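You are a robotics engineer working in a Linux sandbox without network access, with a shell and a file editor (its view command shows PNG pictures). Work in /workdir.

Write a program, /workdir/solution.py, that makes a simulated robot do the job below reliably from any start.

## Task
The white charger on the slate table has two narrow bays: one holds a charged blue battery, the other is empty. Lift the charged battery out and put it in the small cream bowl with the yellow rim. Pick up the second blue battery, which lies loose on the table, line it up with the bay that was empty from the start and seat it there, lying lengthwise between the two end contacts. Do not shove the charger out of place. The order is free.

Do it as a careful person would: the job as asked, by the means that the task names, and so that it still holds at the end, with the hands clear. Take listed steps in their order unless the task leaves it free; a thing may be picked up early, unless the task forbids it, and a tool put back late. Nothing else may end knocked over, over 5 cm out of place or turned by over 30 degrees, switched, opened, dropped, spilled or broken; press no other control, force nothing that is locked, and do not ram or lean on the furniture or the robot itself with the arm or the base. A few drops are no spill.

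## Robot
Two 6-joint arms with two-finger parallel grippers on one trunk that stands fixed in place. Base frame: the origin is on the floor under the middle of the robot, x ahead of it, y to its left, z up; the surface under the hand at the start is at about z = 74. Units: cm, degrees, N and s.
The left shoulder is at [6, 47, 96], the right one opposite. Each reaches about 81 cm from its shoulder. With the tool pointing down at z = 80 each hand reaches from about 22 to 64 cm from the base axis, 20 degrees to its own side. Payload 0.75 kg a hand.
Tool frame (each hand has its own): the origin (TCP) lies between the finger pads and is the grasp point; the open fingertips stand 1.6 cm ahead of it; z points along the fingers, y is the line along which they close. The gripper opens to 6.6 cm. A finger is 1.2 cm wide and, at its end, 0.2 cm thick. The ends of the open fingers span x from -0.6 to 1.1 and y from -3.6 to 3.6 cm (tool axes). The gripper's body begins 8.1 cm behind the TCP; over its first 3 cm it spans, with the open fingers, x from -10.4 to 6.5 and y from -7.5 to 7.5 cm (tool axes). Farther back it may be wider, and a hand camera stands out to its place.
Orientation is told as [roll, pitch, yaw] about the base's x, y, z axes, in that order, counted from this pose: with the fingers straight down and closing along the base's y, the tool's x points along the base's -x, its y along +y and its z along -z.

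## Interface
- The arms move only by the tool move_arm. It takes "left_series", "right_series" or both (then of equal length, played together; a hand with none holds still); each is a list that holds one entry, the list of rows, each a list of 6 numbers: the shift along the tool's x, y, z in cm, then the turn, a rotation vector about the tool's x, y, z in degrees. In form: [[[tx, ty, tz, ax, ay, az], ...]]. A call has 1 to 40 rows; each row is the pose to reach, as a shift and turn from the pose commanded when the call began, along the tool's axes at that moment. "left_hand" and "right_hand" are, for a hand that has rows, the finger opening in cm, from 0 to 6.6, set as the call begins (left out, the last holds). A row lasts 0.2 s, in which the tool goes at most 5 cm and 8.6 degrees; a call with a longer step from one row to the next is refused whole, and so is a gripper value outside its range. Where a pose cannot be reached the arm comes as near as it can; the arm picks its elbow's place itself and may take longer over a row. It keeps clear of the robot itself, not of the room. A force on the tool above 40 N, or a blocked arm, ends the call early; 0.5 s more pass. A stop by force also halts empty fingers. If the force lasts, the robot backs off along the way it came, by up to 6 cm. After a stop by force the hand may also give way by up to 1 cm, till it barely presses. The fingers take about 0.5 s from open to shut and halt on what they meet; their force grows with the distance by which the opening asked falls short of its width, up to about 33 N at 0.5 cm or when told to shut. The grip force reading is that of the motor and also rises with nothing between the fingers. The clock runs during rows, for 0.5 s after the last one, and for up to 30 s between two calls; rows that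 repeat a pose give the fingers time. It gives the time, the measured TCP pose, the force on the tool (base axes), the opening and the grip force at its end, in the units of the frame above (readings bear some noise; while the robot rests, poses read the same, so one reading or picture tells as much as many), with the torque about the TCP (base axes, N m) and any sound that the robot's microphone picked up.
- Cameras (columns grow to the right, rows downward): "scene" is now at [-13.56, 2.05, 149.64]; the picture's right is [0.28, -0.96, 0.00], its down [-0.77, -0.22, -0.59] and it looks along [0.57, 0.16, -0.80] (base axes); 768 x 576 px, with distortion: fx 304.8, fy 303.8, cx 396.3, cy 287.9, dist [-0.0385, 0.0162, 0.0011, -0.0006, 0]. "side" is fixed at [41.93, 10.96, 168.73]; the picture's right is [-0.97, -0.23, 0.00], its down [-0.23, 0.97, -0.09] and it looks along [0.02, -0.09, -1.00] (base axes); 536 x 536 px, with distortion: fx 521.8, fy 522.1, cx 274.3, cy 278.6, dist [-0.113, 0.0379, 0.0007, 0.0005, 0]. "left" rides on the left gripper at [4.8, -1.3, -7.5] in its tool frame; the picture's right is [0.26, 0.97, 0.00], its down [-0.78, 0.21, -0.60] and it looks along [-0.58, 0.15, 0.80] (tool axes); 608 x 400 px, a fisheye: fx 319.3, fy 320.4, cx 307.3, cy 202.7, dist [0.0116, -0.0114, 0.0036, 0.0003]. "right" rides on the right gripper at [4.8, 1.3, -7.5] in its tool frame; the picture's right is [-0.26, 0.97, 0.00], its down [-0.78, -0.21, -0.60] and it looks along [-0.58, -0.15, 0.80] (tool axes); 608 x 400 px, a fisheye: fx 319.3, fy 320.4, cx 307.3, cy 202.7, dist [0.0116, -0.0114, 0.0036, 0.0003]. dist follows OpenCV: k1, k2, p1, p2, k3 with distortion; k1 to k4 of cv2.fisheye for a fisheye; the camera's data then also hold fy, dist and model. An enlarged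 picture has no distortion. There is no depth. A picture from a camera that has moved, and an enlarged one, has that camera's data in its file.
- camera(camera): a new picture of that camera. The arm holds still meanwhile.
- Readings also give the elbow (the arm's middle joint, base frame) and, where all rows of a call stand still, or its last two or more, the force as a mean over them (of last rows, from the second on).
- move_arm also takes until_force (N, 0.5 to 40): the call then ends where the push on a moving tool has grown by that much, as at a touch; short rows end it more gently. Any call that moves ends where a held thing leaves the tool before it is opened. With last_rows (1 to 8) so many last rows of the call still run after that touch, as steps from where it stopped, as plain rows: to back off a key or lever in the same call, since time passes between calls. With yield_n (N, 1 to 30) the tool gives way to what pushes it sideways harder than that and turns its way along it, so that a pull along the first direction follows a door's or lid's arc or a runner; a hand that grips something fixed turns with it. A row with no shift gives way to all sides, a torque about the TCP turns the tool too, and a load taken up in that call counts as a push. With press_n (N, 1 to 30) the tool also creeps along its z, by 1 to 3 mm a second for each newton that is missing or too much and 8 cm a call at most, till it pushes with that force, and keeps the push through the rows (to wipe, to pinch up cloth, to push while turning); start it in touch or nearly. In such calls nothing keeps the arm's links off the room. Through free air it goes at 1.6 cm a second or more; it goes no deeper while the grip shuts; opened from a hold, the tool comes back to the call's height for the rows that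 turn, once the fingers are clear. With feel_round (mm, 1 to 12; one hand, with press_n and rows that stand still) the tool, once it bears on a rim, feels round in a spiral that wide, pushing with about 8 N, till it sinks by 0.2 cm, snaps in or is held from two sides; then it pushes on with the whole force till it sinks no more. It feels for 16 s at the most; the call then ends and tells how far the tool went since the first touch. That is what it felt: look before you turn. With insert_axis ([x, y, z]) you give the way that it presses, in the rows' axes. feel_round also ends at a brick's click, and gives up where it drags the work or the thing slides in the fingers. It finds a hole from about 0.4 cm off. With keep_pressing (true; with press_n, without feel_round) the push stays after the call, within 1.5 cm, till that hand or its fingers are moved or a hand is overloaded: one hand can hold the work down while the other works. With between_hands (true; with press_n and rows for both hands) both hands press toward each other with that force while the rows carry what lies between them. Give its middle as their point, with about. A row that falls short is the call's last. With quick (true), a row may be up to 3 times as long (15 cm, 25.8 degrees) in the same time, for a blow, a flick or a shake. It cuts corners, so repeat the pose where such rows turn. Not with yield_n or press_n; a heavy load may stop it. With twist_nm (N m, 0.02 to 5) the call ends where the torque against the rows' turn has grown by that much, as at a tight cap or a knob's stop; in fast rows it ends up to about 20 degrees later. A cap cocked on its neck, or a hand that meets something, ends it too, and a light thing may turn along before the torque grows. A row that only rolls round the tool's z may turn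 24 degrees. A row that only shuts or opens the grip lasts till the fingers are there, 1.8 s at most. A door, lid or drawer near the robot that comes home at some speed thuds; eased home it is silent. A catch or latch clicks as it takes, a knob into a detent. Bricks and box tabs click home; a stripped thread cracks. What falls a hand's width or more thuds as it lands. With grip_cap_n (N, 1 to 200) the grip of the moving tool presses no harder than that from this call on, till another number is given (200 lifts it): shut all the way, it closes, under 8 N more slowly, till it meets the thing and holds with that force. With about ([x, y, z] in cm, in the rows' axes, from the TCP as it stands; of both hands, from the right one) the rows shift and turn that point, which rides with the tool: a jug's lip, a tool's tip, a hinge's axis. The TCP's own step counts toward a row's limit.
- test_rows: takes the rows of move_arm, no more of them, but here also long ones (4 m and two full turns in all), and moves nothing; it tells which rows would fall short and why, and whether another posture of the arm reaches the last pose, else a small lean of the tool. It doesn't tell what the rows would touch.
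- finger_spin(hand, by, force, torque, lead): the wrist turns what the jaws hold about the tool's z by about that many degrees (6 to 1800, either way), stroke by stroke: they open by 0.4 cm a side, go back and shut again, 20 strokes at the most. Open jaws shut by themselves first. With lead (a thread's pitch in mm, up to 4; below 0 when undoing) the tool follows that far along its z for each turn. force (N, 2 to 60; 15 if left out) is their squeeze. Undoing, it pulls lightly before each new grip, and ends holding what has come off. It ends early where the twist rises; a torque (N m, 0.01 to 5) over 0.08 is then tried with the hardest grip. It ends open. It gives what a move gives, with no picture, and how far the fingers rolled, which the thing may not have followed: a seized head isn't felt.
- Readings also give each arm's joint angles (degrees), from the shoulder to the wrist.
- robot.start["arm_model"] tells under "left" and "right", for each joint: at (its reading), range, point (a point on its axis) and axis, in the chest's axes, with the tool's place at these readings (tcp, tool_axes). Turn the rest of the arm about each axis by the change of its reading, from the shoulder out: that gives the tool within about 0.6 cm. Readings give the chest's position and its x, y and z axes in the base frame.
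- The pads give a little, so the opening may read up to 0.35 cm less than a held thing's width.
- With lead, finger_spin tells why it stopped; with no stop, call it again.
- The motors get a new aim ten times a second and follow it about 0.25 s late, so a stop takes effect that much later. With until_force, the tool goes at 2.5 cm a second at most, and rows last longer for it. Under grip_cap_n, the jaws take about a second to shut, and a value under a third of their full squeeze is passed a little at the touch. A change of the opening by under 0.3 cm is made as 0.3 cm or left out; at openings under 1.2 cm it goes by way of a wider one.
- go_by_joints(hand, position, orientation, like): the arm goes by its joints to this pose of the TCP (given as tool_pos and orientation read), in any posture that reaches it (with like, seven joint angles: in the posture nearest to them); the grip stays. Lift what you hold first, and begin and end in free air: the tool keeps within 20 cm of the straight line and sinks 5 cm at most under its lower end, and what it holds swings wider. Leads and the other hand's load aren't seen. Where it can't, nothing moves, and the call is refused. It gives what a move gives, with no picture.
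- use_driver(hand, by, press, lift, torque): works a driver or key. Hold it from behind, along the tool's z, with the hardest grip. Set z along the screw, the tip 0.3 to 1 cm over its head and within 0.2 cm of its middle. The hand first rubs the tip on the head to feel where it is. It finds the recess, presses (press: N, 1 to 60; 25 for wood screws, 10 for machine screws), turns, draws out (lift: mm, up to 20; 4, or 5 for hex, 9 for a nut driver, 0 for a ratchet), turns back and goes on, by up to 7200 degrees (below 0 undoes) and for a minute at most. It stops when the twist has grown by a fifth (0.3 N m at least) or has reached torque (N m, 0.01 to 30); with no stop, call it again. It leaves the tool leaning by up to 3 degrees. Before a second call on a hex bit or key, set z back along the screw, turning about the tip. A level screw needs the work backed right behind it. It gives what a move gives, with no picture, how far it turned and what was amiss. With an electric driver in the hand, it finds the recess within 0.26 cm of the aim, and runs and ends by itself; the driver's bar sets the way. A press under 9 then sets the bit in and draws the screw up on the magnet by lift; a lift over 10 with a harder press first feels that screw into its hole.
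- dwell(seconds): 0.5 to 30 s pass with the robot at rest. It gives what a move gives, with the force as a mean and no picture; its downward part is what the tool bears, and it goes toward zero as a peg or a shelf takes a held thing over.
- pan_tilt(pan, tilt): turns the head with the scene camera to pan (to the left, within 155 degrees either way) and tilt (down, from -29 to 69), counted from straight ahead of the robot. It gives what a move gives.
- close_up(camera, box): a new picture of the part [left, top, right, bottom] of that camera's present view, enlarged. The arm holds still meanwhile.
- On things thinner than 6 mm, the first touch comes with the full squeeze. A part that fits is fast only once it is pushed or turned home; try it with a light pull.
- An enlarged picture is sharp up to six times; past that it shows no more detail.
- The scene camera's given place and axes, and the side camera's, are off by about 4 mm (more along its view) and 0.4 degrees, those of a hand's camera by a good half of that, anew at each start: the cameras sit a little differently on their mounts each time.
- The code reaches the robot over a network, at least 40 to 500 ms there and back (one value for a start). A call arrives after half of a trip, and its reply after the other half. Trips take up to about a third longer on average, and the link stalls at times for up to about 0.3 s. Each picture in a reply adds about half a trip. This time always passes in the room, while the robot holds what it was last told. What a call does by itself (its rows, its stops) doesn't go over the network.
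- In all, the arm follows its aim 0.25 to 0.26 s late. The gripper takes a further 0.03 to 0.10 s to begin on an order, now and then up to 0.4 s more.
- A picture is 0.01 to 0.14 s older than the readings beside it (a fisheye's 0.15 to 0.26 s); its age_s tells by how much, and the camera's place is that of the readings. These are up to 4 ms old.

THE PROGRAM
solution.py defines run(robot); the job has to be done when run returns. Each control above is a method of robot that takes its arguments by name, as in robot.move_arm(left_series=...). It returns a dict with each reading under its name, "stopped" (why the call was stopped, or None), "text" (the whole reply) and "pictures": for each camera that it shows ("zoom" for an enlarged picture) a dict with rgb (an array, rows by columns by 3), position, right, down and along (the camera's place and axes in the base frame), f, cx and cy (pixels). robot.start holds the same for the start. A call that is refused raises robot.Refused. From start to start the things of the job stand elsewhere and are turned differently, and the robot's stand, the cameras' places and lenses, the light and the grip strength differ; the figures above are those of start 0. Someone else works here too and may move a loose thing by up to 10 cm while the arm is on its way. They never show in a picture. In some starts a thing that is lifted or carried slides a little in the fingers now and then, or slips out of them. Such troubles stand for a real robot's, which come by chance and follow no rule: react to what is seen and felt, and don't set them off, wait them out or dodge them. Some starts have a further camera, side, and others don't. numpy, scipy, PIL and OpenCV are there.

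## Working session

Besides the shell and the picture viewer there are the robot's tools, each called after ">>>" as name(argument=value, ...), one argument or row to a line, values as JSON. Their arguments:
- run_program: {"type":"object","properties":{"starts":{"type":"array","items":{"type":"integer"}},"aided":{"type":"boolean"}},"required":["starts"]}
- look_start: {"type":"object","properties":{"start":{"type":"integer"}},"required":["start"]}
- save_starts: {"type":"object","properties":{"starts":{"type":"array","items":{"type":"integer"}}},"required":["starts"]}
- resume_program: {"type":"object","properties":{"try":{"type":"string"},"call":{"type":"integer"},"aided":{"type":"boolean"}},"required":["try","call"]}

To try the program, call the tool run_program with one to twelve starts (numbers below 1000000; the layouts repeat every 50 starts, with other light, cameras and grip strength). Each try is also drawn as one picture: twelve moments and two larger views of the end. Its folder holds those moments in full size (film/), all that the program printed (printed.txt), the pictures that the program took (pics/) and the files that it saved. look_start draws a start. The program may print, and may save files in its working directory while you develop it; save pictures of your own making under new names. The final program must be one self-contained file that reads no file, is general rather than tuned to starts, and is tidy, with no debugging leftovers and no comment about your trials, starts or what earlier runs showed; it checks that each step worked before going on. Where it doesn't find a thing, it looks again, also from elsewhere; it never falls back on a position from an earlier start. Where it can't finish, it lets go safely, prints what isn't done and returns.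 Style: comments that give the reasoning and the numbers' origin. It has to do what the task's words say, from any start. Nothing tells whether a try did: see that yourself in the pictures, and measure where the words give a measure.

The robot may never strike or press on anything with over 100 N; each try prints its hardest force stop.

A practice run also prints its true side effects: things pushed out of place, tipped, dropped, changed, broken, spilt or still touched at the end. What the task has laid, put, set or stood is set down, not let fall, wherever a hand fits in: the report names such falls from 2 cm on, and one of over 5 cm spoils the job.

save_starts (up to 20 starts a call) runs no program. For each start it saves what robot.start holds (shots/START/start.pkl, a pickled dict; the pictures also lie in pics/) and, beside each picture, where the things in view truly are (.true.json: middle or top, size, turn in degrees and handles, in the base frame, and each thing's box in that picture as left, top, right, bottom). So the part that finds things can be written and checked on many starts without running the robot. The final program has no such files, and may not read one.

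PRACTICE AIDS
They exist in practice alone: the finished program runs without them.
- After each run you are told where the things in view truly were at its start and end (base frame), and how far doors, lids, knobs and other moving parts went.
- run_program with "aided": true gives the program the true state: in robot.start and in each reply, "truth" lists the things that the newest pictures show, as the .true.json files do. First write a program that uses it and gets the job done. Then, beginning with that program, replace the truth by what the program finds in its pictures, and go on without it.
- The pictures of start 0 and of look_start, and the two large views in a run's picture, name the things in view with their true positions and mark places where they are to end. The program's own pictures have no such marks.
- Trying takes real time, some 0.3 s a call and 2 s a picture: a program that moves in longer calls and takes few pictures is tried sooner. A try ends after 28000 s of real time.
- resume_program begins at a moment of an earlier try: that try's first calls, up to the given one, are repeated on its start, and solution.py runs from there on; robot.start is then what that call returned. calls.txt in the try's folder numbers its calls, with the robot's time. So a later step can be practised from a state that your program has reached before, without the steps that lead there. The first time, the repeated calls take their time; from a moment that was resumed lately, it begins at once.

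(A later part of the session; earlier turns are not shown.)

```bash
cd /workdir && cat src/a_head.py src/b_vision.py
```

```text
"""Swap the batteries ("cells") of a two-bay charger.

The head camera finds charger, bowl and cells to about a centimetre. All finer work
is done with the hand cameras, by fitting 3-D outlines of the known things to the
edges in a picture. The charged cell goes to the bowl first, so that two cells never
crowd the charger. Then one hand seats the loose cell while the other hand's camera
watches from the side. Where no one grip suits both ends of a way, the cell is laid
on the table and taken up anew. Every step is checked and, if need be, redone.

Units are cm and degrees. A pose is a 4 x 4 matrix in the base frame.
"""
import contextlib
import itertools

import cv2
import numpy as np
from scipy.ndimage import correlate1d, maximum_filter1d
from scipy.spatial import ConvexHull
from scipy.spatial.transform import Rotation

# ---- Sizes of the things, measured in enlarged pictures -----------------------------
TABLE_Z = 74.0                      # given with the robot
WORK_AREA = ((18, 76), (-48, 38))   # x and y range of the table that the arms can serve
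DECK_X, DECK_Z = 18.0, 84.0         # front edge and top of the robot's own deck

# Cell frame: origin in the middle, x from the white end to the blue end.
CELL_R, CELL_HALF, BAND_X = 0.715, 2.45, -1.15

# Charger frame: origin in the middle of the top face, x from the display to the bays.
CHARGER_HALF, CHARGER_H, EDGE_R = (5.85, 5.0), 2.0, 0.62
DISPLAY_X, DISPLAY_Y = (-4.85, -2.85), 2.25
LAMP_X, LAMP_Y, LAMP_R, LAMP_H = -3.85, 3.6, 0.39, 0.09
BAY_X, BAY_Y = 1.55, 2.2
BAY_HALF = (2.65, 0.85)             # inside: a cell has 0.2 of play each way lengthwise
WALL, RAIL_H, CONTACT_H = 0.3, 0.5, 1.2
CORD_H = 8.0                        # the cord arches this high behind the charger

BOWL_R, BOWL_H, BOWL_FLOOR = 7.4, 5.6, 0.5

# Hand frame: the tool's axes, with the origin midway between the fingers' ends.
TIP_IN_TOOL = (0.3, 0.0, 1.6)
TIP_HALF, TIP_THICK = 0.51, 0.16
WIDE_OPEN = 6.6
PLAY = 0.8                          # how much wider than a cell the fingers open to pass it

EX, EY, EZ = np.eye(3)
DOWN = np.diag([-1.0, 1.0, -1.0])   # tool axes at orientation [0, 0, 0]


class Trouble(Exception):
    """A step did not work. The job looks afresh and tries again."""


# ---- Geometry -----------------------------------------------------------------------
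def unit(v):
    return v / (np.linalg.norm(v, axis=-1, keepdims=True) + 1e-12)


def turn(rotvec):
    return cv2.Rodrigues(np.radians(np.asarray(rotvec, float)))[0]


def rotvec_of(rotation):
    return Rotation.from_matrix(rotation).as_rotvec(degrees=True)


def wrap(angle):
    return (angle + 180) % 360 - 180


def heading(v):
    return np.degrees(np.arctan2(v[1], v[0]))


def frame(rotation=np.eye(3), place=(0, 0, 0)):
    pose = np.eye(4)
    pose[:3, :3], pose[:3, 3] = rotation, place
    return pose


def level(place, yaw):
    return frame(turn(EZ * yaw), place)


def inv(pose):
    return frame(pose[:3, :3].T, -pose[:3, :3].T @ pose[:3, 3])


def apply(pose, points):
    return np.asarray(points, float) @ pose[:3, :3].T + pose[:3, 3]


def shifted(pose, shift):
    return frame(pose[:3, :3], pose[:3, 3] + shift)


def nudged(pose, change):
    """The pose shifted by change[:3] and turned about its own origin by change[3:]."""
    return frame(turn(change[3:]) @ pose[:3, :3], pose[:3, 3] + change[:3])


def change_between(pose, goal):
    """The change for which nudged(pose, change) is the goal."""
    return np.r_[goal[:3, 3] - pose[:3, 3], rotvec_of(goal[:3, :3] @ pose[:3, :3].T)]


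def apart(a, b):
    """Distance between two poses as seen from above."""
    return np.linalg.norm(a[:2, 3] - b[:2, 3])


def rolled(cell, roll, up=EZ):
    """The same cell, its frame turned about the axis to stand upright and then by roll."""
    x = cell[:3, 0]
    y = unit(np.cross(up, x))
    return frame(np.stack([x, y, np.cross(x, y)], 1) @ turn(EX * roll), cell[:3, 3])


def eased(rows):
    """Shares of a way that needs so many rows at full pace, slowing down to its end."""
    return np.sin(np.linspace(0, np.pi / 2, int(1.5 * rows) + 3)[1:])


def corners(*ranges):
    return np.array(list(itertools.product(*ranges)), float)


def solid(points):
    """A convex body, as the planes of its faces."""
    return ConvexHull(points).equations


def unhidden(points, eye, solids):
    """Which points can be seen from the eye, past the solids."""
    seen = np.ones(len(points), bool)
    for planes in solids:
        height = planes[:, :3] @ eye + planes[:, 3]
        slope = (points - eye) @ planes[:, :3].T
        crossing = -height / np.where(np.abs(slope) < 1e-9, 1e-9, slope)
        enters = np.where(slope < 0, crossing, 0).max(1)
        leaves = np.where(slope >= 0, crossing, 1).min(1)
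        seen &= np.maximum(enters, 0) >= np.minimum(leaves, 1)
    return seen


# ---- Pictures -----------------------------------------------------------------------
class View:
    """A picture, the camera's pose (x right, y down, z along) and what blocks its sight."""

    def __init__(self, picture, pose=None, solids=()):
        self.lens = picture
        axes = np.array([picture["right"], picture["down"], picture["along"]]).T
        told = frame(Rotation.from_matrix(axes).as_matrix(), picture["position"])
        self.pose = told if pose is None else pose
        self.solids = list(solids)
        # Slate and charger are both grey, so the median tint is the camera's colour cast.
        rgb = picture["rgb"].astype(np.float32)
        some = rgb[::4, ::4].reshape(-1, 3)
        some = some[(some.mean(1) > 40) & (some.max(1) < 245)]
        if len(some):
            rgb /= np.median(some / some.mean(1, keepdims=True), axis=0)
        self.rgb = rgb

    @property
    def eye(self):
        return self.pose[:3, 3]

    def pixels(self, points, pose=None):
        lens = self.lens
        x, y, z = np.moveaxis(apply(inv(self.pose if pose is None else pose), points), -1, 0)
        if lens.get("model") == "fisheye":
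            r = np.hypot(x, y) + 1e-12
            angle = np.arctan2(r, z)
            gain = angle * np.polyval([*lens["dist"][::-1], 1], angle ** 2) / r
            x, y = x * gain, y * gain
        else:
            x, y = x / np.maximum(z, 1e-3), y / np.maximum(z, 1e-3)
            if lens.get("dist") is not None:
                k1, k2, p1, p2, k3 = lens["dist"]
                r2 = x * x + y * y
                gain = np.polyval([k3, k2, k1, 1], r2)
                x, y = (x * gain + 2 * p1 * x * y + p2 * (r2 + 2 * x * x),
                        y * gain + 2 * p2 * x * y + p1 * (r2 + 2 * y * y))
        return np.stack([lens["cx"] + lens["f"] * x,
                         lens["cy"] + lens.get("fy", lens["f"]) * y], -1)

    def px_per_cm(self, point):
        return self.lens["f"] / np.linalg.norm(point - self.eye)

    def covers(self, pixels):
        size = np.array(self.rgb.shape[1::-1])
        return ((pixels > 3) & (pixels < size - 4)).all(-1)

    def sees(self, points):
        flat = points.reshape(-1, 3)
        seen = self.covers(self.pixels(flat)) & unhidden(flat, self.eye, self.solids)
        return seen.reshape(points.shape[:-1])

    def colours(self, pixels, blur=0):
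        rgb = cv2.GaussianBlur(self.rgb, (0, 0), blur) if blur > 0.4 else self.rgb
        pixels = pixels.astype(np.float32)
        return cv2.remap(rgb, pixels[..., 0], pixels[..., 1], cv2.INTER_LINEAR,
                         borderMode=cv2.BORDER_REPLICATE)

    def from_above(self, area, z, step):
        """The picture laid on the plane at height z: grid points, colours, visibility."""
        xs, ys = (np.arange(low, high, step) for low, high in area)
        grid = np.stack(np.meshgrid(xs, ys, [z], indexing="ij"), -1)[:, :, 0]
        seen = self.sees(grid)
        middle = grid[seen].mean(0) if seen.any() else grid.mean((0, 1))
        return grid, self.colours(self.pixels(grid), 0.4 * step * self.px_per_cm(middle)), seen

    def box_round(self, points, square):
        """A box in this picture that holds the points, for an enlargement."""
        pixels, size = self.pixels(points), np.array(self.rgb.shape[1::-1])
        low, high = pixels.min(0), pixels.max(0)
        span = np.maximum(high - low, size[0] / 6)      # sharp up to six times
        span = np.minimum(span.max(), size.min()) if square else np.minimum(span, size)
        low = np.clip((low + high - span) / 2, 0, size - span)
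        return [int(v) for v in (*low, *(low + span))]


def along_sight(view, point, z):
    """The point at height z that the view shows in the same place."""
    return view.eye + (point - view.eye) * (z - view.eye[2]) / (point[2] - view.eye[2])


def around(place, radius):
    return [(v - radius, v + radius) for v in place[:2]]


# Tints are taken relative to brightness, which makes them hold in light and shade.
def bright(c):
    return c.mean(-1)


def green(c):
    return (c[..., 1] - (c[..., 0] + c[..., 2]) / 2) / (bright(c) + 10)


def blue(c):
    return (c[..., 2] - c[..., 0]) / (bright(c) + 10)


def yellow(c):
    return (np.minimum(c[..., 0], c[..., 1]) - c[..., 2]) / (bright(c) + 10)


# Kinds of edge: each rates the step from the colour inside an outline to that outside.
def dark_edge(inner, outer):
    return (bright(outer) - bright(inner)) * (bright(inner) < 0.85 * bright(outer))


def light_edge(inner, outer):
    return dark_edge(outer, inner)


def green_edge(inner, outer):
    return (bright(outer) - bright(inner)) * (green(inner) - green(outer) > 0.012)


def band_edge(inner, outer):
    """The cell's white band: brighter than the table, and creamier than the charger."""
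    brighter = bright(outer) < 0.85 * bright(inner)
    return np.linalg.norm(inner - outer, axis=-1) * (brighter | (blue(outer) - blue(inner) > 0.015))


def blue_edge(inner, outer):
    return np.linalg.norm(inner - outer, axis=-1) * (blue(inner) - blue(outer) > 0.05)


# ---- Outlines: rows of points, each with its tangent, outward direction and kind ------
def line(a, b, outward, kind, count):
    a, b = np.array(a, float), np.array(b, float)
    points = a + (b - a) * (np.arange(count)[:, None] + 0.5) / count
    return (points, np.tile(unit(b - a), (count, 1)), np.tile(outward, (count, 1)),
            np.full(count, kind))


def rod_side(a, b, radius, outward, kind, count, eye):
    """The line along which a rod with the axis a-b turns away from the eye."""
    points, along, _, kinds = line(a, b, outward, kind, count)
    to_eye = eye - points[0] - along[0] * ((eye - points[0]) @ along[0])
    sideways = unit(np.cross(along[0], to_eye))
    sideways *= np.sign(sideways @ outward)
    lean = min(radius / np.linalg.norm(to_eye), 0.99)
    normal = unit(to_eye) * lean + sideways * np.sqrt(1 - lean ** 2)
    return points + radius * normal, along, np.tile(normal, (count, 1)), kinds


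def arc(centre, u, v, radius, half_angle, kind, count, outward=None):
    angle = np.radians(half_angle * ((2 * np.arange(count)[:, None] + 1) / count - 1))
    radial = np.cos(angle) * u + np.sin(angle) * v
    return (centre + radius * radial, np.cos(angle) * v - np.sin(angle) * u,
            radial if outward is None else np.tile(outward, (count, 1)), np.full(count, kind))


def joined(parts):
    return [np.concatenate(column) for column in zip(*parts)]


def charger_outline(eye, first_eye):
    """Display, lamps and the body's rounded top edges. Edges that face the camera are
    left out; first_eye decides which, so that the list stays the same during a fit."""
    (near, far), (half_x, half_y), r = DISPLAY_X, CHARGER_HALF, EDGE_R
    parts = []
    for s, x in ((-1, near), (1, far)):
        parts.append(line([x, 0.1 - DISPLAY_Y, 0], [x, DISPLAY_Y - 0.1, 0], s * EX, green_edge, 24))
        parts.append(line([near + 0.1, s * DISPLAY_Y, 0], [far - 0.1, s * DISPLAY_Y, 0],
                          s * EY, green_edge, 12))
        lamp = np.array([LAMP_X, s * LAMP_Y, 0])
        rim = arc(lamp, EX, EY, LAMP_R, 180, dark_edge, 16)
        rim[0][:, 2] = LAMP_H * (rim[2] @ (first_eye - lamp) < 0)   # its far side stands up
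        parts.append(rim)
        if s * first_eye[1] < half_y:
            y, x = s * (half_y - r), half_x - r - 0.2
            parts.append(rod_side([-x, y, -r], [x, y, -r], r, s * EY + 0.3 * EZ,
                                  light_edge, 36, eye))
        if s * first_eye[0] < half_x:
            x, y = s * (half_x - r), half_y - r - 0.2
            parts.append(rod_side([x, -y, -r], [x, y, -r], r, s * EX + 0.3 * EZ,
                                  light_edge, 30, eye))
    return joined(parts)


def cell_outline(eye, first_eye):
    """Both sides, the near half of the band's border, and of each end the half that
    stands against the background: the far one if the end's face is in sight."""
    facing = unit(eye * [0, 1, 1])
    across = np.cross(EX, facing)
    parts = [arc(EX * BAND_X, facing, across, CELL_R, 60, blue_edge, 14, -EX)]
    for s, kind in ((1, blue_edge), (-1, band_edge)):
        half = -facing if s * first_eye[0] > CELL_HALF else facing
        parts.append(arc(s * EX * CELL_HALF, half, across, CELL_R, 60, kind, 14, s * EX))
    for side in (across, -across):
        parts.append(rod_side(EX * (BAND_X + 0.1), EX * (CELL_HALF - 0.1), CELL_R, side,
                              blue_edge, 22, eye))
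        parts.append(rod_side(EX * (0.1 - CELL_HALF), EX * (BAND_X - 0.1), CELL_R, side,
                              band_edge, 6, eye))
    return joined(parts)


def finger_outline(_, __):
    """The ends of the wide open fingers as their own camera sees them."""
    parts = []
    for s in (1, -1):
        outer = np.array([TIP_HALF, s * (WIDE_OPEN / 2 + TIP_THICK), 0])
        near, far = corners((TIP_HALF, -TIP_HALF), [s * WIDE_OPEN / 2], [0])
        back, pad = np.array([0.198, s * 0.439, -1]), np.array([-0.333, s * 0.088, -1])
        parts += [line(outer + 0.15 * back, outer + 2.6 * back, s * EY, dark_edge, 20),
                  line(outer, near, EZ, dark_edge, 3),
                  line(near - 0.1 * EX, far + 0.1 * EX, -s * EY, dark_edge, 8),
                  line(far + 0.15 * pad, far + 3 * pad, -s * EY, dark_edge, 20)]
    return joined(parts)


def finger_solids(hand, opening):
    """Each finger as a wedge and the block behind it, from three of its cross-sections."""
    solids = []
    for s in (1, -1):
        tip, root, base = (corners(xs, s * (opening / 2 + np.array(ys)), [z]) for xs, ys, z in (
            ((-0.55, 0.55), (0, 0.2), 0.05), ((-2.05, 1.5), (0.4, 2.3), -4.5),
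            ((-2.1, 1.5), (0.85, 4.0), -9.7)))
        knuckle = corners((-2.05, 1.5), [s * (opening / 2 + 3.4)], [-4.5])
        solids += [solid(apply(hand, np.vstack(part)))
                   for part in ((tip, root), (root, knuckle, base))]
    return solids


def bay_solids(charger):
    """The contacts at the ends of both bays, and the rails along their sides."""
    (half_x, half_y), wall = BAY_HALF, np.array([0, WALL])
    boxes = []
    for y, s in itertools.product((BAY_Y, -BAY_Y), (1, -1)):
        xs, ys = (BAY_X - half_x, BAY_X + half_x), (y - half_y, y + half_y)
        boxes += [corners(BAY_X + s * (half_x + wall), ys, (0, CONTACT_H + 0.05)),
                  corners(xs, y + s * (half_y + wall), (0, RAIL_H + 0.05))]
    return [solid(apply(charger, box)) for box in boxes]


def bowl_solid(bowl):
    rim = arc(EZ * BOWL_H, EX, EY, BOWL_R, 180, None, 16)[0]
    return solid(apply(bowl, np.vstack([rim, rim * [0.5, 0.5, 0]])))


def cell_solid(cell):
    return solid(apply(cell, corners((-2.7, 2.7), (-0.85, 0.85), (-0.85, 0.85))))


# ---- Fitting an outline to the edges in pictures --------------------------------------
def find_edges(view, pixels, normals, kinds, reach):
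    """Along each normal, the offset of the best edge of its kind within reach (pixels)."""
    step = max(0.5, reach / 30)
    count = int(reach / step) + 8
    offsets = np.arange(-count, count + 1) * step
    lines = pixels[:, None] + offsets[:, None] * normals[:, None]
    along = normals[:, None, ::-1] * [-1, 1]
    colours = np.mean([view.colours(lines + k * along) for k in range(-2, 3)], axis=0)
    taps = np.arange(-7, 8)
    weights = np.maximum(taps, 0) * np.exp(-taps ** 2 / 12.5)   # half a Gaussian's slope
    outer = correlate1d(colours, weights / weights.sum(), axis=1)
    inner = correlate1d(colours, weights[::-1] / weights.sum(), axis=1)
    rating = np.zeros(colours.shape[:2])
    for kind in set(kinds):
        rating[kinds == kind] = kind(inner[kinds == kind], outer[kinds == kind])
    best = 8 + np.argmax((rating * np.exp(-0.5 * (offsets / reach) ** 2))[:, 8:-8], axis=1)
    before, peak, after = (rating[np.arange(len(best)), best + k] for k in (-1, 0, 1))
    between = 0.5 * (before - after) / np.minimum(before - 2 * peak + after, -1e-6)
    found = (peak > 4) & (best > 8) & (best < len(offsets) - 9)     # 4 is above the grain
    return offsets[best] + step * np.clip(between, -1, 1), found


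def fit(views, outline, guess, spread, reach):
    """Move a thing from its guessed pose until its outline lies on the pictures' edges.

    spread says how far the guess may be off, as shift and turn along the thing's own
    axes; reach (cm) is how far edges are sought at first. Returns the pose and the
    number of outline points that lie on an edge and that are in sight.
    """
    spread = np.array(spread, float)
    first_eyes = [apply(inv(guess), view.eye) for view in views]

    def pose_at(x):
        return guess @ nudged(np.eye(4), x)

    def shape(x, k):
        pose = pose_at(x)
        points, along, outward, kinds = outline(apply(inv(pose), views[k].eye), first_eyes[k])
        return apply(pose, points), along @ pose[:3, :3].T, outward @ pose[:3, :3].T, kinds

    def misses(x):
        return np.concatenate([
            ((views[k].pixels(shape(x, k)[0]) - edge) * normals).sum(1)[found]
            for k, (edge, normals, found) in enumerate(matches)])

    x = np.zeros(6)
    widest = max(3.0, reach * max(view.px_per_cm(guess[:3, 3]) for view in views))
    for pixel_reach in [widest, *np.geomspace(widest, 3, 6), 3]:
        matches, in_sight = [], 0
        for k, view in enumerate(views):
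            points, along, outward, kinds = shape(x, k)
            pixels = view.pixels(points)
            normals = unit(view.pixels(points + 0.01 * along) - pixels)[:, ::-1] * [-1, 1]
            side = ((view.pixels(points + 0.01 * outward) - pixels) * normals).sum(1)
            normals *= np.where(side < 0, -1, 1)[:, None]
            offsets, found = find_edges(view, pixels, normals, kinds, pixel_reach)
            seen = view.sees(points)
            in_sight += seen.sum()
            matches.append((pixels + offsets[:, None] * normals, normals, found & seen))
        miss = misses(x)
        slopes = np.stack([(misses(x + 1e-3 * e) - miss) / 1e-3 for e in np.eye(6)], 1)
        step = np.zeros(6)
        for scale in np.geomspace(pixel_reach, max(pixel_reach / 5, 0.8), 6):
            weight = (1 + ((miss + slopes @ step) / scale) ** 2) ** -2 / max(scale, 1) ** 2
            step = -np.linalg.solve(slopes.T @ (weight[:, None] * slopes) + np.diag(spread ** -2),
                                    slopes.T @ (weight * miss) + x / spread ** 2)
        x += step
    return pose_at(x), int((np.abs(misses(x)) < 1.3).sum()), int(in_sight)


# ---- Finding things from scratch ------------------------------------------------------
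def track_charger(view, guess):
    """The pose of a charger that is close to the guess, or None. Of its outline's points,
    a gripper's knuckle may hide a third; a charger that was pushed off matches under half."""
    pose, hits, in_sight = fit([view], charger_outline, guess, [0.5, 0.5, 0.5, 2, 2, 2], 0.7)
    return pose if hits >= max(40, 0.58 * in_sight) else None


def charger_guesses(view, area):
    """The best matches of the charger's top view, in brightness and in green, one for
    each of a few different headings."""
    step, half = 0.4, 23        # the pattern is 18 cm wide: the body and some table
    grid, colours, seen = view.from_above(area, TABLE_Z + CHARGER_H, step)
    if seen.sum() < 500:
        return []
    pure = green(colours) - abs(blue(colours)) / 2      # neither the rim's yellow nor a cell's teal
    maps = [np.where(seen, m, np.median(m[seen])).astype(np.float32)
            for m in (np.log(bright(colours) + 10), np.clip(pure, -0.02, 0.08))]
    offsets = np.stack(np.mgrid[-half:half + 1, -half:half + 1], -1) * step
    matches = []
    for yaw in range(0, 360, 6):
        x, y = np.moveaxis(offsets @ turn(EZ * yaw)[:2, :2], -1, 0)
        body = (abs(x) < CHARGER_HALF[0]) & (abs(y) < CHARGER_HALF[1])
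        display = (x > DISPLAY_X[0]) & (x < DISPLAY_X[1]) & (abs(y) < DISPLAY_Y)
        lamps = np.hypot(x - LAMP_X, abs(y) - LAMP_Y) < LAMP_R + 0.1
        score = sum(cv2.matchTemplate(m, pattern.astype(np.float32), cv2.TM_CCOEFF_NORMED)
                    for m, pattern in zip(maps, (body - 0.3 * display - lamps, display)))
        i, j = np.unravel_index(np.argmax(score), score.shape)
        matches.append((score[i, j], yaw, grid[i + half, j + half]))
    best = []
    for _, yaw, place in sorted(matches, key=lambda match: -match[0]):
        if all(abs(wrap(yaw - other)) > 40 for other, _ in best):
            best.append((yaw, place))
    return [level(place, yaw) for yaw, place in best[:4]]


def find_charger(view, area):
    """The charger's pose, or None unless nearly all of its outline in sight lies on edges.
    Display and lamps look the same after half a turn, so each guess is tried both ways."""
    ways = np.eye(4), level([2 * LAMP_X, 0, 0], 180)
    fits = [fit([view], charger_outline, guess @ way, [1, 1, 1, 4, 4, 4], 1.0)
            for guess in charger_guesses(view, area) for way in ways]
    good = [(2 * hits - in_sight, pose) for pose, hits, in_sight in fits
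            if hits >= max(60, 0.72 * in_sight)]
    return max(good, key=lambda pair: pair[0])[1] if good else None


def find_bowl(view, area):
    """The bowl's foot: where a circle of its size is yellower than just outside of it."""
    step = 0.25
    grid, colours, seen = view.from_above([(a - 9, b + 9) for a, b in area],
                                          TABLE_Z + BOWL_H, step)
    tint = cv2.dilate(yellow(colours), np.ones((3, 3)))     # the rim is thin
    edge = int(9 / step)

    def ring(image, radius, angle):
        i, j = edge + np.round(radius / step * np.array([np.cos(angle), np.sin(angle)])).astype(int)
        return image[i:i + len(image) - 2 * edge, j:j + image.shape[1] - 2 * edge]

    votes = voters = 0
    for angle in np.linspace(0, 2 * np.pi, 48, endpoint=False):
        both = ring(seen, BOWL_R - 0.3, angle) & ring(seen, BOWL_R + 1.2, angle)
        rise = ring(tint, BOWL_R - 0.3, angle) - ring(tint, BOWL_R + 1.2, angle)
        votes = votes + both * np.clip(rise / 0.25, -1, 1)
        voters = voters + both
    score = cv2.GaussianBlur(votes / np.maximum(voters, 20), (0, 0), 1.5)
    i, j = np.unravel_index(np.argmax(score), score.shape)
    if score[i, j] < 0.5:
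        return None
    return level(grid[i + edge, j + edge] - EZ * BOWL_H, 0)


def blue_spots(view, area, z):
    """The middles of patches that are bluer than their surroundings, largest first."""
    step = 0.25
    grid, colours, seen = view.from_above(area, z, step)
    tint = np.clip(128 + 100 * blue(colours), 0, 255).astype(np.uint8)
    excess = (tint.astype(float) - np.maximum(cv2.medianBlur(tint, 31), 120)) / 100
    mask = (seen & (excess > 0.2)).astype(np.uint8)
    mask = cv2.morphologyEx(mask, cv2.MORPH_CLOSE, np.ones((3, 3)))     # bridge highlights
    count, labels = cv2.connectedComponents(mask)
    patches = sorted((grid[labels == k] for k in range(1, count)), key=len, reverse=True)
    # The blue part covers 5 cm2, more when seen aslant and less when partly hidden.
    return [p.mean(0) for p in patches if 1.2 < len(p) * step ** 2 < 20]


def on_cell(view, poses, xs, ys):
    """Colours and visibility of points so far along and across each of the cells."""
    poses = np.array(poses)
    centre, axis = poses[:, None, :3, 3], poses[:, None, :3, 0]
    across = unit(np.cross(axis, view.eye - centre))
    x, y = corners(xs, ys, [0])[:, :2].T[:, :, None]
    height = np.sqrt(np.maximum(CELL_R ** 2 - y ** 2, 0))
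    points = centre + x * axis + y * across + height * np.cross(across, axis)
    blur = 0.08 * view.px_per_cm(poses[0, :3, 3])
    return view.colours(view.pixels(points), blur), view.sees(points)


def cell_likeness(view, poses):
    """For each pose, up to 1: blue where a cell there would be blue, and not round it."""
    def blue_share(xs, ys):
        colours, seen = on_cell(view, poses, xs, ys)
        blueness = np.clip((blue(colours) - 0.08) / 0.2, 0, 1)
        return (blueness * seen).sum(1) / np.maximum(seen.sum(1), 0.4 * seen.shape[1])

    body, on_top = np.linspace(BAND_X + 0.2, CELL_HALF - 0.2, 8), (-0.45, 0, 0.45)
    ends = BAND_X - 0.6, BAND_X - 0.25, CELL_HALF + 0.25, CELL_HALF + 0.6
    return blue_share(body, on_top) - 0.5 * (blue_share(body, (-1, 1)) + blue_share(ends, on_top))


def flipped(cell):
    """The cell with the same blue part, but with its white end on the other side."""
    return cell @ level([BAND_X + CELL_HALF, 0, 0], 180)


def find_cells(view, area, z):
    """The cells that lie level at about this height, the clearest first. The white end
    is taken to be the brighter one, which may be wrong on anything but the dark table."""
    blue_middle, found = (BAND_X + CELL_HALF) / 2, []
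    for spot in blue_spots(view, area, z)[:6]:
        poses = [level(spot, yaw) @ frame(place=[x - blue_middle, y, 0]) for yaw, x, y in
                 corners(range(0, 180, 8), np.arange(-0.9, 1, 0.3), (-0.25, 0, 0.25))]
        likeness = cell_likeness(view, poses)
        cell = poses[np.argmax(likeness)]
        both = [cell, flipped(cell)]
        glow = bright(on_cell(view, both, (-2.1, -1.8, -1.5), (-0.3, 0, 0.3))[0]).mean(1)
        if likeness.max() > 0.4 and all(apart(cell, other) > 1.3 for _, other in found):
            found.append((likeness.max(), both[np.argmax(glow)]))
    return [cell for _, cell in sorted(found, key=lambda pair: -pair[0])]


def fit_cell(view, guess, changes, spread, either_way=False):
    """A cell's exact pose, or None. The outline is fitted from the guess, and also from
    that one of the changes to it which suits the colours best."""
    poses = [guess @ nudged(np.eye(4), change) for change in changes]
    size = np.linalg.norm(changes / np.maximum(abs(changes).max(0), 1e-6), axis=1)
    starts = [guess, poses[np.argmax(cell_likeness(view, poses) - 0.06 * size)]]
    if either_way:
        starts.append(flipped(starts[1]))
    pose, hits, in_sight = max((fit([view], cell_outline, start, spread, 0.4) for start in starts),
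                               key=lambda result: result[1])
    return pose if hits >= max(25, 0.5 * in_sight) else None


def refind_cell(view, guess, on_charger=False, either_way=False):
    """The exact pose of a cell that is within about a centimetre of the guess, or None.
    One view can mistake tilt for distance, so it keeps the guess's tilt. On the charger
    the rails blur its sides, and with them its distance, so it keeps the height too."""
    changes = corners(np.arange(-1.5, 1.6, 0.25), np.arange(-0.75, 0.8, 0.25), [0],
                      [0], [0], range(-10, 11, 5))
    spread = [0.5, 0.5, 0.01 if on_charger else 0.3, 0.01, 0.1, 6]
    return fit_cell(view, guess, changes, spread, either_way)


def find_cells_in_depth(views, area, heights):
    """The exact poses of cells that two views show, level or not. The ends of a guess
    from one view are slid along its lines of sight until they suit the other view too."""
    fits = []
    for view in views:
        for guess in find_cells(view, area, np.median(heights)):
            tracks = [[along_sight(view, apply(guess, s * CELL_HALF * EX), z) for z in heights]
                      for s in (-1, 1)]
            poses = [rolled(frame(np.outer(unit(b - a), EX), (a + b) / 2), 0)
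                     for a, b in itertools.product(*tracks)]
            best = poses[np.argmax(sum(cell_likeness(v, poses) for v in views))]
            fits += [fit(views, cell_outline, start, [0.5, 0.5, 0.5, 0.01, 6, 6], 0.4)
                     for start in (best, flipped(best))]
    cells = []
    for cell, hits, in_sight in sorted(fits, key=lambda result: -result[1]):
        if hits >= max(40, 0.5 * in_sight) and all(apart(cell, other) > 2 for other in cells):
            cells.append(cell)
    return cells
```

```bash
cd /workdir && sed -n 200,400p runs/029_start231/dev.txt | grep -v truth | cut -c1-200; cat runs/029_start231/printed.txt | tail -20
```

```text
 256.0     fit#77 charger 78/88 [44.81 -4.46 76.05] h0.3 t0.1 moved [ 0.00  0.03  0.05  0.39 -0.09 -0.05]
 256.0   correct right by [-0.00 -0.03 -0.05 -0.39  0.09  0.05] off [ 0.48  0.13  0.06 -1.70 -0.88  1.40] shift [-0.25  0.66 -0.05] 
 256.0     fit#77 cell 56/89 [46.81 -2.38 78.88] h0.5 t2.5 moved [ 0.52 -0.07 -0.49  0.00 -2.53  0.44]
 256.0     fit#77 cell 56/89 [46.81 -2.38 78.88] h0.5 t2.5 moved [ 0.52 -0.07 -0.49  0.00 -2.53  0.44]
 256.0   check_hold held [-0.22 -0.10  0.36] axis [-0.93  0.01  0.38] open 1.27 
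 256.0     fit#76 cell2 57/155 [46.86 -2.39 78.85] h0.5 t2.7 moved [ 0.04 -0.01 -0.03  0.00 -0.23 -0.00]
 256.0 LET_GO loose right
 259.5   move right err [-0.01  0.02  0.23  0.28  0.04  0.08] 
 265.0   travel left to [  36.00   36.00  104.00] err [-0.04  0.04 -0.07  0.17 -0.23  0.06] q [ 20  -7 100   2  87  20] 
 265.0 LAY_DOWN loose right
 265.0     bowl#80 [ 45.25   8.75  74.00] h0.0 t0.0
 271.9   travel right to [34.35 -2.24 81.63] err [ 0.07  0.04  0.12  0.25 -0.04 -0.11] q [ 65  36  85 -27  53  81] 
 275.3   travel right to [ 29.66   0.10  76.77] err [-0.02  0.11  0.06  0.51  0.12  0.11] q [ 70  42  83 -26  51  87] 
 275.3     fit#83 cell 59/91 [ 30.04   0.13  76.52] h-0.3 t0.3 moved [ 0.06  0.02 -0.05 -0.00 -0.43 -0.46]
 275.3     fit#83 cell 59/91 [ 30.04   0.13  76.52] h-0.3 t0.3 moved [ 0.06  0.02 -0.05 -0.00 -0.43 -0.46]
 275.3   check_hold held [-0.25 -0.08  0.43] axis [-0.93 -0.00  0.37] open 1.27 
 278.6   move right err [-0.02  0.10  0.09  0.35 -0.01 -0.30] 
 280.5   set_fingers right 2.23 -> 2.27 F 0.0 
 284.3   inch right SW err [-0.07 -0.05  0.05  0.20  0.18 -0.06] dz 0.05 F [ 3.60 10.30 -8.00] 
 284.3     cells#87 ['[ 30.74   0.09  74.61] h176.0 t0.0 L0.91']
 284.3     fit#87 cell 60/98 [ 31.30   0.09  74.20] h178.3 t0.0 moved [ 0.56 -0.00 -0.40  0.00  0.00  2.34]
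 284.3     fit#87 cell 60/98 [ 31.31   0.09  74.19] h178.3 t0.0 moved [ 0.33  0.01 -0.42  0.00  0.00  2.34]
 284.3     fit#87 cell 88/98 [ 29.59   0.16  74.61] h-1.1 t0.0 moved [-0.10 -0.01  0.00 -0.00 -0.01  2.87]
 284.3 TROUBLE Trouble('the held cell cannot be made out')
 284.3 SURVEY
 290.9   travel right to [ 36.00 -36.00 104.00] err [ 0.08 -0.07  0.03  0.12 -0.10 -0.07] q [18 -7 99  2 89 17] 
 290.9     fit#89 charger 193/206 [46.01 -4.57 74.48] h0.3 t2.2 moved [ 1.21 -0.17 -1.52  0.84 -2.20  0.28]
 290.9     fit#89 charger 143/206 [37.58 -4.40 75.27] h178.8 t-1.2 moved [ 0.48 -0.00 -0.73 -1.21 -1.17 -1.22]
 290.9     fit#89 charger 38/170 [44.13 -6.19 76.23] h-44.2 t1.3 moved [-0.27 -0.19  0.23  0.58 -2.35 -2.17]
 290.9     fit#89 charger 34/170 [38.58 -1.15 76.22] h140.1 t-2.0 moved [-0.10 -0.31  0.22 -1.77 -1.18  2.06]
 290.9     fit#89 charger 38/170 [44.28 -3.32 75.73] h40.3 t-2.3 moved [-0.12 -0.52 -0.27 -3.25  0.28 -1.63]
 290.9     fit#89 charger 43/170 [38.02 -6.92 75.96] h-142.3 t-1.5 moved [-0.66  1.04 -0.04  0.70 -1.41 -4.28]
 290.9     fit#89 charger 146/206 [37.51 -4.40 75.36] h178.9 t-1.3 moved [ 0.71 -0.00 -0.64 -1.06 -1.27 -1.16]
 290.9     fit#89 charger 193/206 [45.99 -4.56 74.50] h0.3 t2.2 moved [ 1.49 -0.16 -1.50  0.85 -2.17  0.28]
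 290.9     bowl#89 [ 45.25   8.75  74.00] h0.0 t0.0
 297.6   travel left to [ 46.53  12.21  93.62] err [ 0.11  0.09  0.11  0.16 -0.36  0.01] q [ 30  24  83  35  58 -74] 
 297.6     fit#91 charger 178/187 [44.81 -4.56 76.02] h0.3 t0.0 moved [-0.00 -0.08  0.02  0.31 -0.04  0.07]
 297.6   correct left by [ 0.00  0.08 -0.02 -0.31  0.04 -0.07] off [-0.01  0.07  0.04 -1.77  0.94 -0.51] shift [ 0.09  0.02 -0.01] 
 303.9   travel right to [ 46.71 -21.55  93.84] err [-0.04 -0.11 -0.05 -0.33 -0.03 -0.05] q [ 18  18  92  37  64 -88] 
 303.9     fit#93 charger 172/178 [44.38 -4.64 75.57] h0.5 t-0.1 moved [-0.44 -0.17 -0.43 -0.56  0.09  0.22]
 303.9   correct right by [ 0.44  0.17  0.43  0.56 -0.09 -0.22] off [ 0.35  0.06 -0.04 -1.13 -0.91  1.27] shift [-0.01  0.56  0.00] 
 303.9     cells#91 []
 303.9     cells#93 []
 303.9     cells#89 ['[ 29.42   0.17  74.72] h0.0 t0.0 L0.93', '[ 46.03   9.03  74.72] h-60.0 t0.0 L0.46']
 303.9   survey charger [44.82 -4.47 76.00] h0.3 t0.0 bowl [ 45.25   8.75  74.00] h0.0 t0.0 charged [ 45.64   8.97  75.22] h-60.0 t0.0 loose [ 29.42   0.17  74.72] h0.0 t0.0 missing set() 
 303.9 CARRY loose
 303.9   plan cost 0.4 right grip axis [-0.94  0.00  0.34] pitch 20 roll 0 
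 303.9   plan cost 3.3 left grip axis [-0.98  0.00  0.17] pitch 10 roll 0 
 312.7   travel left to [  36.00   36.00  104.00] err [ 0.09  0.05  0.02 -0.05 -0.08 -0.36] q [20 -7 99  2 87 20] 
 312.7 PICK loose right [-0.94  0.00  0.34] pitch 20 roll 0 at [ 29.42   0.17  74.72] h0.0 t0.0
 313.6   set_fingers right 2.23 -> 2.27 F 0.1 
 324.2   travel right to [ 27.57   0.17  80.08] err [-0.08 -0.06 -0.10  0.02  0.14 -0.01] q [ 72  38  84 -22  56  84] 
 324.2     cells#98 ['[ 30.92   0.06  74.72] h176.0 t0.0 L0.84']
 324.2     fit#98 cell 58/98 [ 31.47   0.06  74.30] h178.3 t0.0 moved [ 0.55 -0.00 -0.42  0.00  0.00  2.33]
 324.2     fit#98 cell 58/98 [ 31.47   0.06  74.30] h178.3 t0.0 moved [ 0.55 -0.00 -0.42  0.00  0.00  2.33]
 324.2     fit#98 cell 93/98 [ 29.82   0.12  74.63] h-1.4 t-0.0 moved [ 0.19 -0.03 -0.08  0.00  0.00  2.65]
 324.2     bowl#99 [ 45.25   8.75  74.00] h0.0 t0.0
 328.6   move right err [-0.03 -0.00  0.03  0.03 -0.02  0.08] 
 328.6     fit#101 cell 74/98 [ 29.72   0.12  74.77] h-1.7 t-0.0 moved [-0.09 -0.00  0.14  0.00  0.01 -0.33]
 328.6     fit#101 cell 74/98 [ 29.72   0.12  74.77] h-1.7 t-0.0 moved [-0.09 -0.00  0.14  0.00  0.01  4.65]
 331.0   move right err [ 0.06  0.09  0.09  0.32 -0.01 -0.13] 
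 331.0     fit#103 cell 86/98 [ 29.82   0.10  74.71] h-1.5 t0.0 moved [ 0.09 -0.01 -0.06 -0.00 -0.02  0.21]
 331.0     fit#103 cell 86/98 [ 29.82   0.10  74.71] h-1.5 t0.0 moved [ 0.09 -0.01 -0.06 -0.00 -0.02  0.21]
 333.9   inch right S err [-0.03 -0.00  0.00  0.14  0.10 -0.40] dz 0.15 F [-1.80 -2.10  4.40] 
 333.9     fit#105 cell 64/98 [ 29.76   0.16  74.80] h-1.0 t0.0 moved [-0.05  0.06  0.09  0.00  0.01  0.49]
 333.9     fit#105 cell 64/98 [ 29.76   0.16  74.80] h-1.0 t0.0 moved [-0.05  0.06  0.09  0.00  0.01  0.49]
 335.5   set_fingers right 0 -> 1.25 F 33.1 
 338.2   inch right SW err [ 0.03  0.11  0.08  0.29 -0.01 -0.01] dz 0.08 F [ 4.80 12.00 -8.40] 
 338.2     fit#108 cell 60/89 [ 30.15   0.18  76.77] h-1.6 t2.0 moved [ 0.38 -0.08 -0.28 -0.04 -2.02 -0.52]
 338.2     fit#108 cell 60/89 [ 30.15   0.18  76.77] h-1.6 t2.0 moved [ 0.38 -0.08 -0.28 -0.04 -2.02 -0.52]
 338.2   check_hold held [-0.12 -0.07  0.05] axis [-0.95  0.01  0.31] open 1.25 
 338.2 SEAT loose right
 341.1   travel right to [34.58 -2.25 79.44] err [-0.02  0.03  0.08  0.02  0.15 -0.34] q [ 62  37  86 -18  47  74] 
 345.7   travel right to [46.23 -2.20 79.44] err [-0.13 -0.05 -0.15  0.06  0.32 -0.07] q [ 51  49  64 -12  54  58] 
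 351.6   travel left to [ 46.53  12.21  93.62] err [ 0.09 -0.02  0.09 -0.12 -0.27  0.04] q [ 30  25  82  35  58 -73] 
 351.6     fit#112 charger 152/167 [44.82 -4.43 76.03] h0.3 t0.0 moved [ 0.00  0.04  0.03 -0.17 -0.05  0.04]
 351.6   correct left by [-0.00 -0.04 -0.03  0.17  0.05 -0.04] off [ 0.03  0.05  0.01 -1.97  1.07 -0.36] shift [ 0.16 -0.10  0.02] 
 351.6     fit#113 charger 100/105 [45.00 -4.53 76.08] h0.2 t-0.4 moved [ 0.19 -0.05  0.08  0.23  0.39 -0.08]
 351.6   correct right by [-0.19  0.05 -0.08 -0.23 -0.39  0.08] off [ 0.52  0.13  0.00 -1.72 -1.02  1.62] shift [-0.23  0.60 -0.03] 
 351.6     fit#113 cell 54/92 [46.07 -2.22 79.24] h-0.3 t0.4 moved [-0.01  0.01  0.03  0.00 -0.34 -0.51]
 351.6     fit#113 cell 54/92 [46.07 -2.22 79.24] h-0.3 t0.4 moved [-0.01  0.01  0.03  0.00 -0.34 -0.51]
 351.6   check_hold held [-0.12 -0.07  0.02] axis [-0.95 -0.00  0.30] open 1.25 
 351.6     fit#112 cell2 81/158 [45.67 -2.22 79.61] h-0.6 t-1.3 moved [-0.40  0.00  0.37  0.01  1.69 -0.30]
 351.6   watch in bay frame [-0.68  0.05  2.90] h-0.8 t-1.3 held [ 0.15 -0.03 -0.45] [-0.94 -0.01  0.33] 
 355.1   move right err [-0.07 -0.08 -0.16  0.03  0.32 -0.27] 
 355.1     fit#115 charger 149/167 [44.84 -4.47 76.02] h0.3 t0.0 moved [ 0.02  0.01  0.02  0.09 -0.04 -0.02]
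 355.1   correct left by [-0.02 -0.01 -0.02 -0.09  0.04  0.02] off [ 0.01  0.08  0.04 -1.83  1.02 -0.44] shift [ 0.14 -0.05 -0.00] 
 355.1     fit#116 charger 89/94 [44.82 -4.44 76.01] h0.3 t-0.0 moved [ 0.01  0.04  0.01  0.16  0.04 -0.01]
 355.1   correct right by [-0.01 -0.04 -0.01 -0.16 -0.04  0.01] off [ 0.53  0.14  0.01 -1.87 -0.93  1.66] shift [-0.24  0.62 -0.03] 
 355.1     fit#116 cell 51/98 [46.55 -2.07 78.66] h1.1 t-0.0 moved [ 0.05  0.03 -0.07 -0.01  0.50  1.06]
 355.1     fit#116 cell 51/98 [46.55 -2.07 78.66] h1.0 t-0.1 moved [ 0.05  0.03 -0.08  0.10 -5.35  0.42]
 355.1   check_hold held [ 0.13 -0.02 -0.37] axis [-0.94  0.01  0.34] open 1.25 
 355.1     fit#115 cell2 86/157 [46.52 -2.06 78.73] h1.4 t0.8 moved [-0.04  0.02  0.07  0.01 -0.81  0.34]
 355.1   watch in bay frame [ 0.16  0.21  2.01] h1.1 t0.8 held [ 0.14  0.01 -0.44] [-0.95  0.02  0.33] 
 358.2   inch right S err [-0.06 -0.06  0.00 -0.33 -0.01  1.06] dz -0.02 F [-3.40 -3.30  2.50] 
 358.2     fit#118 charger 128/163 [44.78 -4.46 75.93] h0.3 t-0.3 moved [-0.03  0.01 -0.07 -0.27  0.30  0.01]
 358.2   correct left by [ 0.03 -0.01  0.07  0.27 -0.30 -0.01] off [ 0.12 -0.05 -0.04 -2.30  0.98 -0.19] shift [ 0.05 -0.18  0.06] 
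 358.2     fit#119 charger 93/100 [44.85 -4.49 76.03] h0.4 t0.1 moved [ 0.04 -0.02  0.03  0.23 -0.11  0.08]
 358.2   correct right by [-0.04  0.02 -0.03 -0.23  0.11 -0.08] off [ 0.56  0.16  0.01 -1.93 -0.68  1.74] shift [-0.22  0.71 -0.04] 
 358.2     fit#119 cell 52/85 [46.41 -2.37 77.27] h1.6 t1.9 moved [ 0.18 -0.01 -0.12  0.05 -2.08  0.37]
 358.2     fit#119 cell 52/85 [46.41 -2.37 77.27] h1.6 t1.7 moved [ 0.18 -0.01 -0.12  0.22 -7.94 -0.12]
 358.2   check_hold held [ 0.01 -0.01 -0.27] axis [-0.96  0.03  0.29] open 1.25 
 358.2     fit#118 cell2 76/128 [46.21 -2.34 77.45] h1.5 t1.0 moved [-0.19  0.03  0.18 -0.02  0.86 -0.12]
 358.2   watch in bay frame [-0.14 -0.07  0.73] h1.2 t1.0 held [ 0.13  0.03 -0.50] [-0.95  0.02  0.31] 
 360.7   set_fingers right 2.23 -> 2.25 F 0.0 
 364.2   inch right SW err [-0.16 -0.22  0.10  0.06 -0.05 -0.05] dz 0.10 F [ 5.60  6.60 -7.10] 
 364.2 SURVEY
 369.8   travel left to [  36.00   36.00  104.00] err [ 0.08  0.03  0.01  0.03  0.05 -0.17] q [19 -7 99  2 87 20] 
 375.5   travel right to [ 36.00 -36.00 104.00] err [ 0.01  0.04  0.09  0.07 -0.34  0.07] q [18 -7 99  2 89 17] 
 375.5     fit#124 charger 194/206 [46.02 -4.56 74.47] h0.3 t2.2 moved [ 1.22 -0.16 -1.53  0.80 -2.23  0.29]
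 375.5     fit#124 charger 143/206 [37.58 -4.41 75.27] h178.9 t-1.3 moved [ 0.48 -0.01 -0.73 -0.96 -1.27 -1.12]
 375.5     fit#124 charger 42/170 [44.20 -3.07 75.92] h39.2 t-4.6 moved [ 0.20 -0.67 -0.08 -6.80  0.27 -2.62]
 375.5     fit#124 charger 43/170 [37.91 -6.96 76.13] h-141.7 t-2.1 moved [-0.37  0.59  0.13  1.22 -1.71 -3.74]
 375.5     fit#124 charger 46/170 [44.24 -6.61 75.93] h-40.0 t0.6 moved [-0.16 -0.61 -0.07 -0.22 -0.55  2.05]
 375.5     fit#124 charger 49/170 [38.01 -1.94 76.04] h142.1 t-2.4 moved [-0.67 -1.09  0.04 -0.81 -2.44  4.09]
 375.5     fit#124 charger 144/206 [37.52 -4.41 75.35] h179.0 t-1.3 moved [ 0.72 -0.01 -0.65 -0.81 -1.25 -1.04]
 375.5     fit#124 charger 194/206 [46.00 -4.56 74.50] h0.3 t2.2 moved [ 1.50 -0.16 -1.50  0.81 -2.20  0.29]
 375.5     bowl#124 [ 45.25   8.75  74.00] h0.0 t0.0
 381.6   travel left to [ 42.18  11.89  93.62] err [ 0.08 -0.06  0.22 -0.02 -0.32 -0.13] q [ 36  14  98  32  43 -56] 
 381.6     fit#126 charger 185/197 [44.80 -4.53 76.16] h0.1 t0.2 moved [-0.02 -0.06  0.16  0.30 -0.17 -0.14]
 381.6   correct left by [ 0.02  0.06 -0.16 -0.30  0.17  0.14] off [ 0.04  0.12  0.09 -1.72  0.73 -0.53] shift [ 0.06  0.02 -0.05] 
 388.4   travel right to [ 51.10 -20.67  93.84] err [ 0.20 -0.11 -0.07 -0.14 -0.34 -0.15] q [ 16  32  69  35  80 -97] 
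 388.4     fit#128 charger 147/147 [44.38 -4.80 75.57] h0.4 t-0.6 moved [-0.44 -0.32 -0.43 -1.01  0.58  0.13]
 388.4   correct right by [ 0.44  0.32  0.43  1.01 -0.58 -0.13] off [ 0.40  0.12 -0.02 -1.03 -1.22  1.15] shift [-0.24  0.51 -0.04] 
 388.4     cells#126 ['[46.15 -2.19 76.91] h0.0 t0.0 L0.77']
 388.4     fit#128 cell2 91/186 [46.28 -2.27 76.95] h0.3 t-0.4 moved [ 0.10 -0.08  0.04  0.05 -4.18  4.92]
 388.4     fit#128 cell2 78/163 [47.66 -2.07 76.69] h179.0 t2.5 moved [ 0.19  0.23 -0.12  0.12 -2.08  3.65]
 388.4     cells#128 ['[46.21 -2.23 76.91] h0.0 t0.0 L0.96']
 388.4     fit#128 cell2 105/167 [46.26 -2.11 76.82] h4.3 t-3.9 moved [ 0.02  0.11 -0.09 -0.04 -0.85 -1.55]
 388.4     fit#128 cell2 89/167 [47.58 -2.02 76.73] h-178.1 t-0.0 moved [ 0.05  0.07 -0.07  0.16 -4.78 -3.96]
 388.4     cells#124 ['[47.97 -2.24 74.72] h0.0 t0.0 L0.79', '[ 46.03   9.03  74.72] h-60.0 t0.0 L0.46']
 388.4   survey charger [44.82 -4.47 76.00] h0.3 t0.0 bowl [ 45.25   8.75  74.00] h0.0 t0.0 charged [ 45.64   8.97  75.22] h-60.0 t0.0 loose [46.26 -2.11 76.82] h4.3 t-3.9 missing set() (1.5s)
 394.1   travel left to [  36.00   36.00  104.00] err [ 0.05  0.07  0.03  0.03 -0.01 -0.22] q [20 -7 99  2 88 20] 
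 400.5   travel right to [ 36.00 -36.00 104.00] err [-0.04 -0.01  0.06 -0.18 -0.23  0.01] q [19 -7 99  1 90 18] 
Looking again: the held cell cannot be made out.
Done: the loose cell seated in the empty bay.
Done: the charged cell in the bowl.
```

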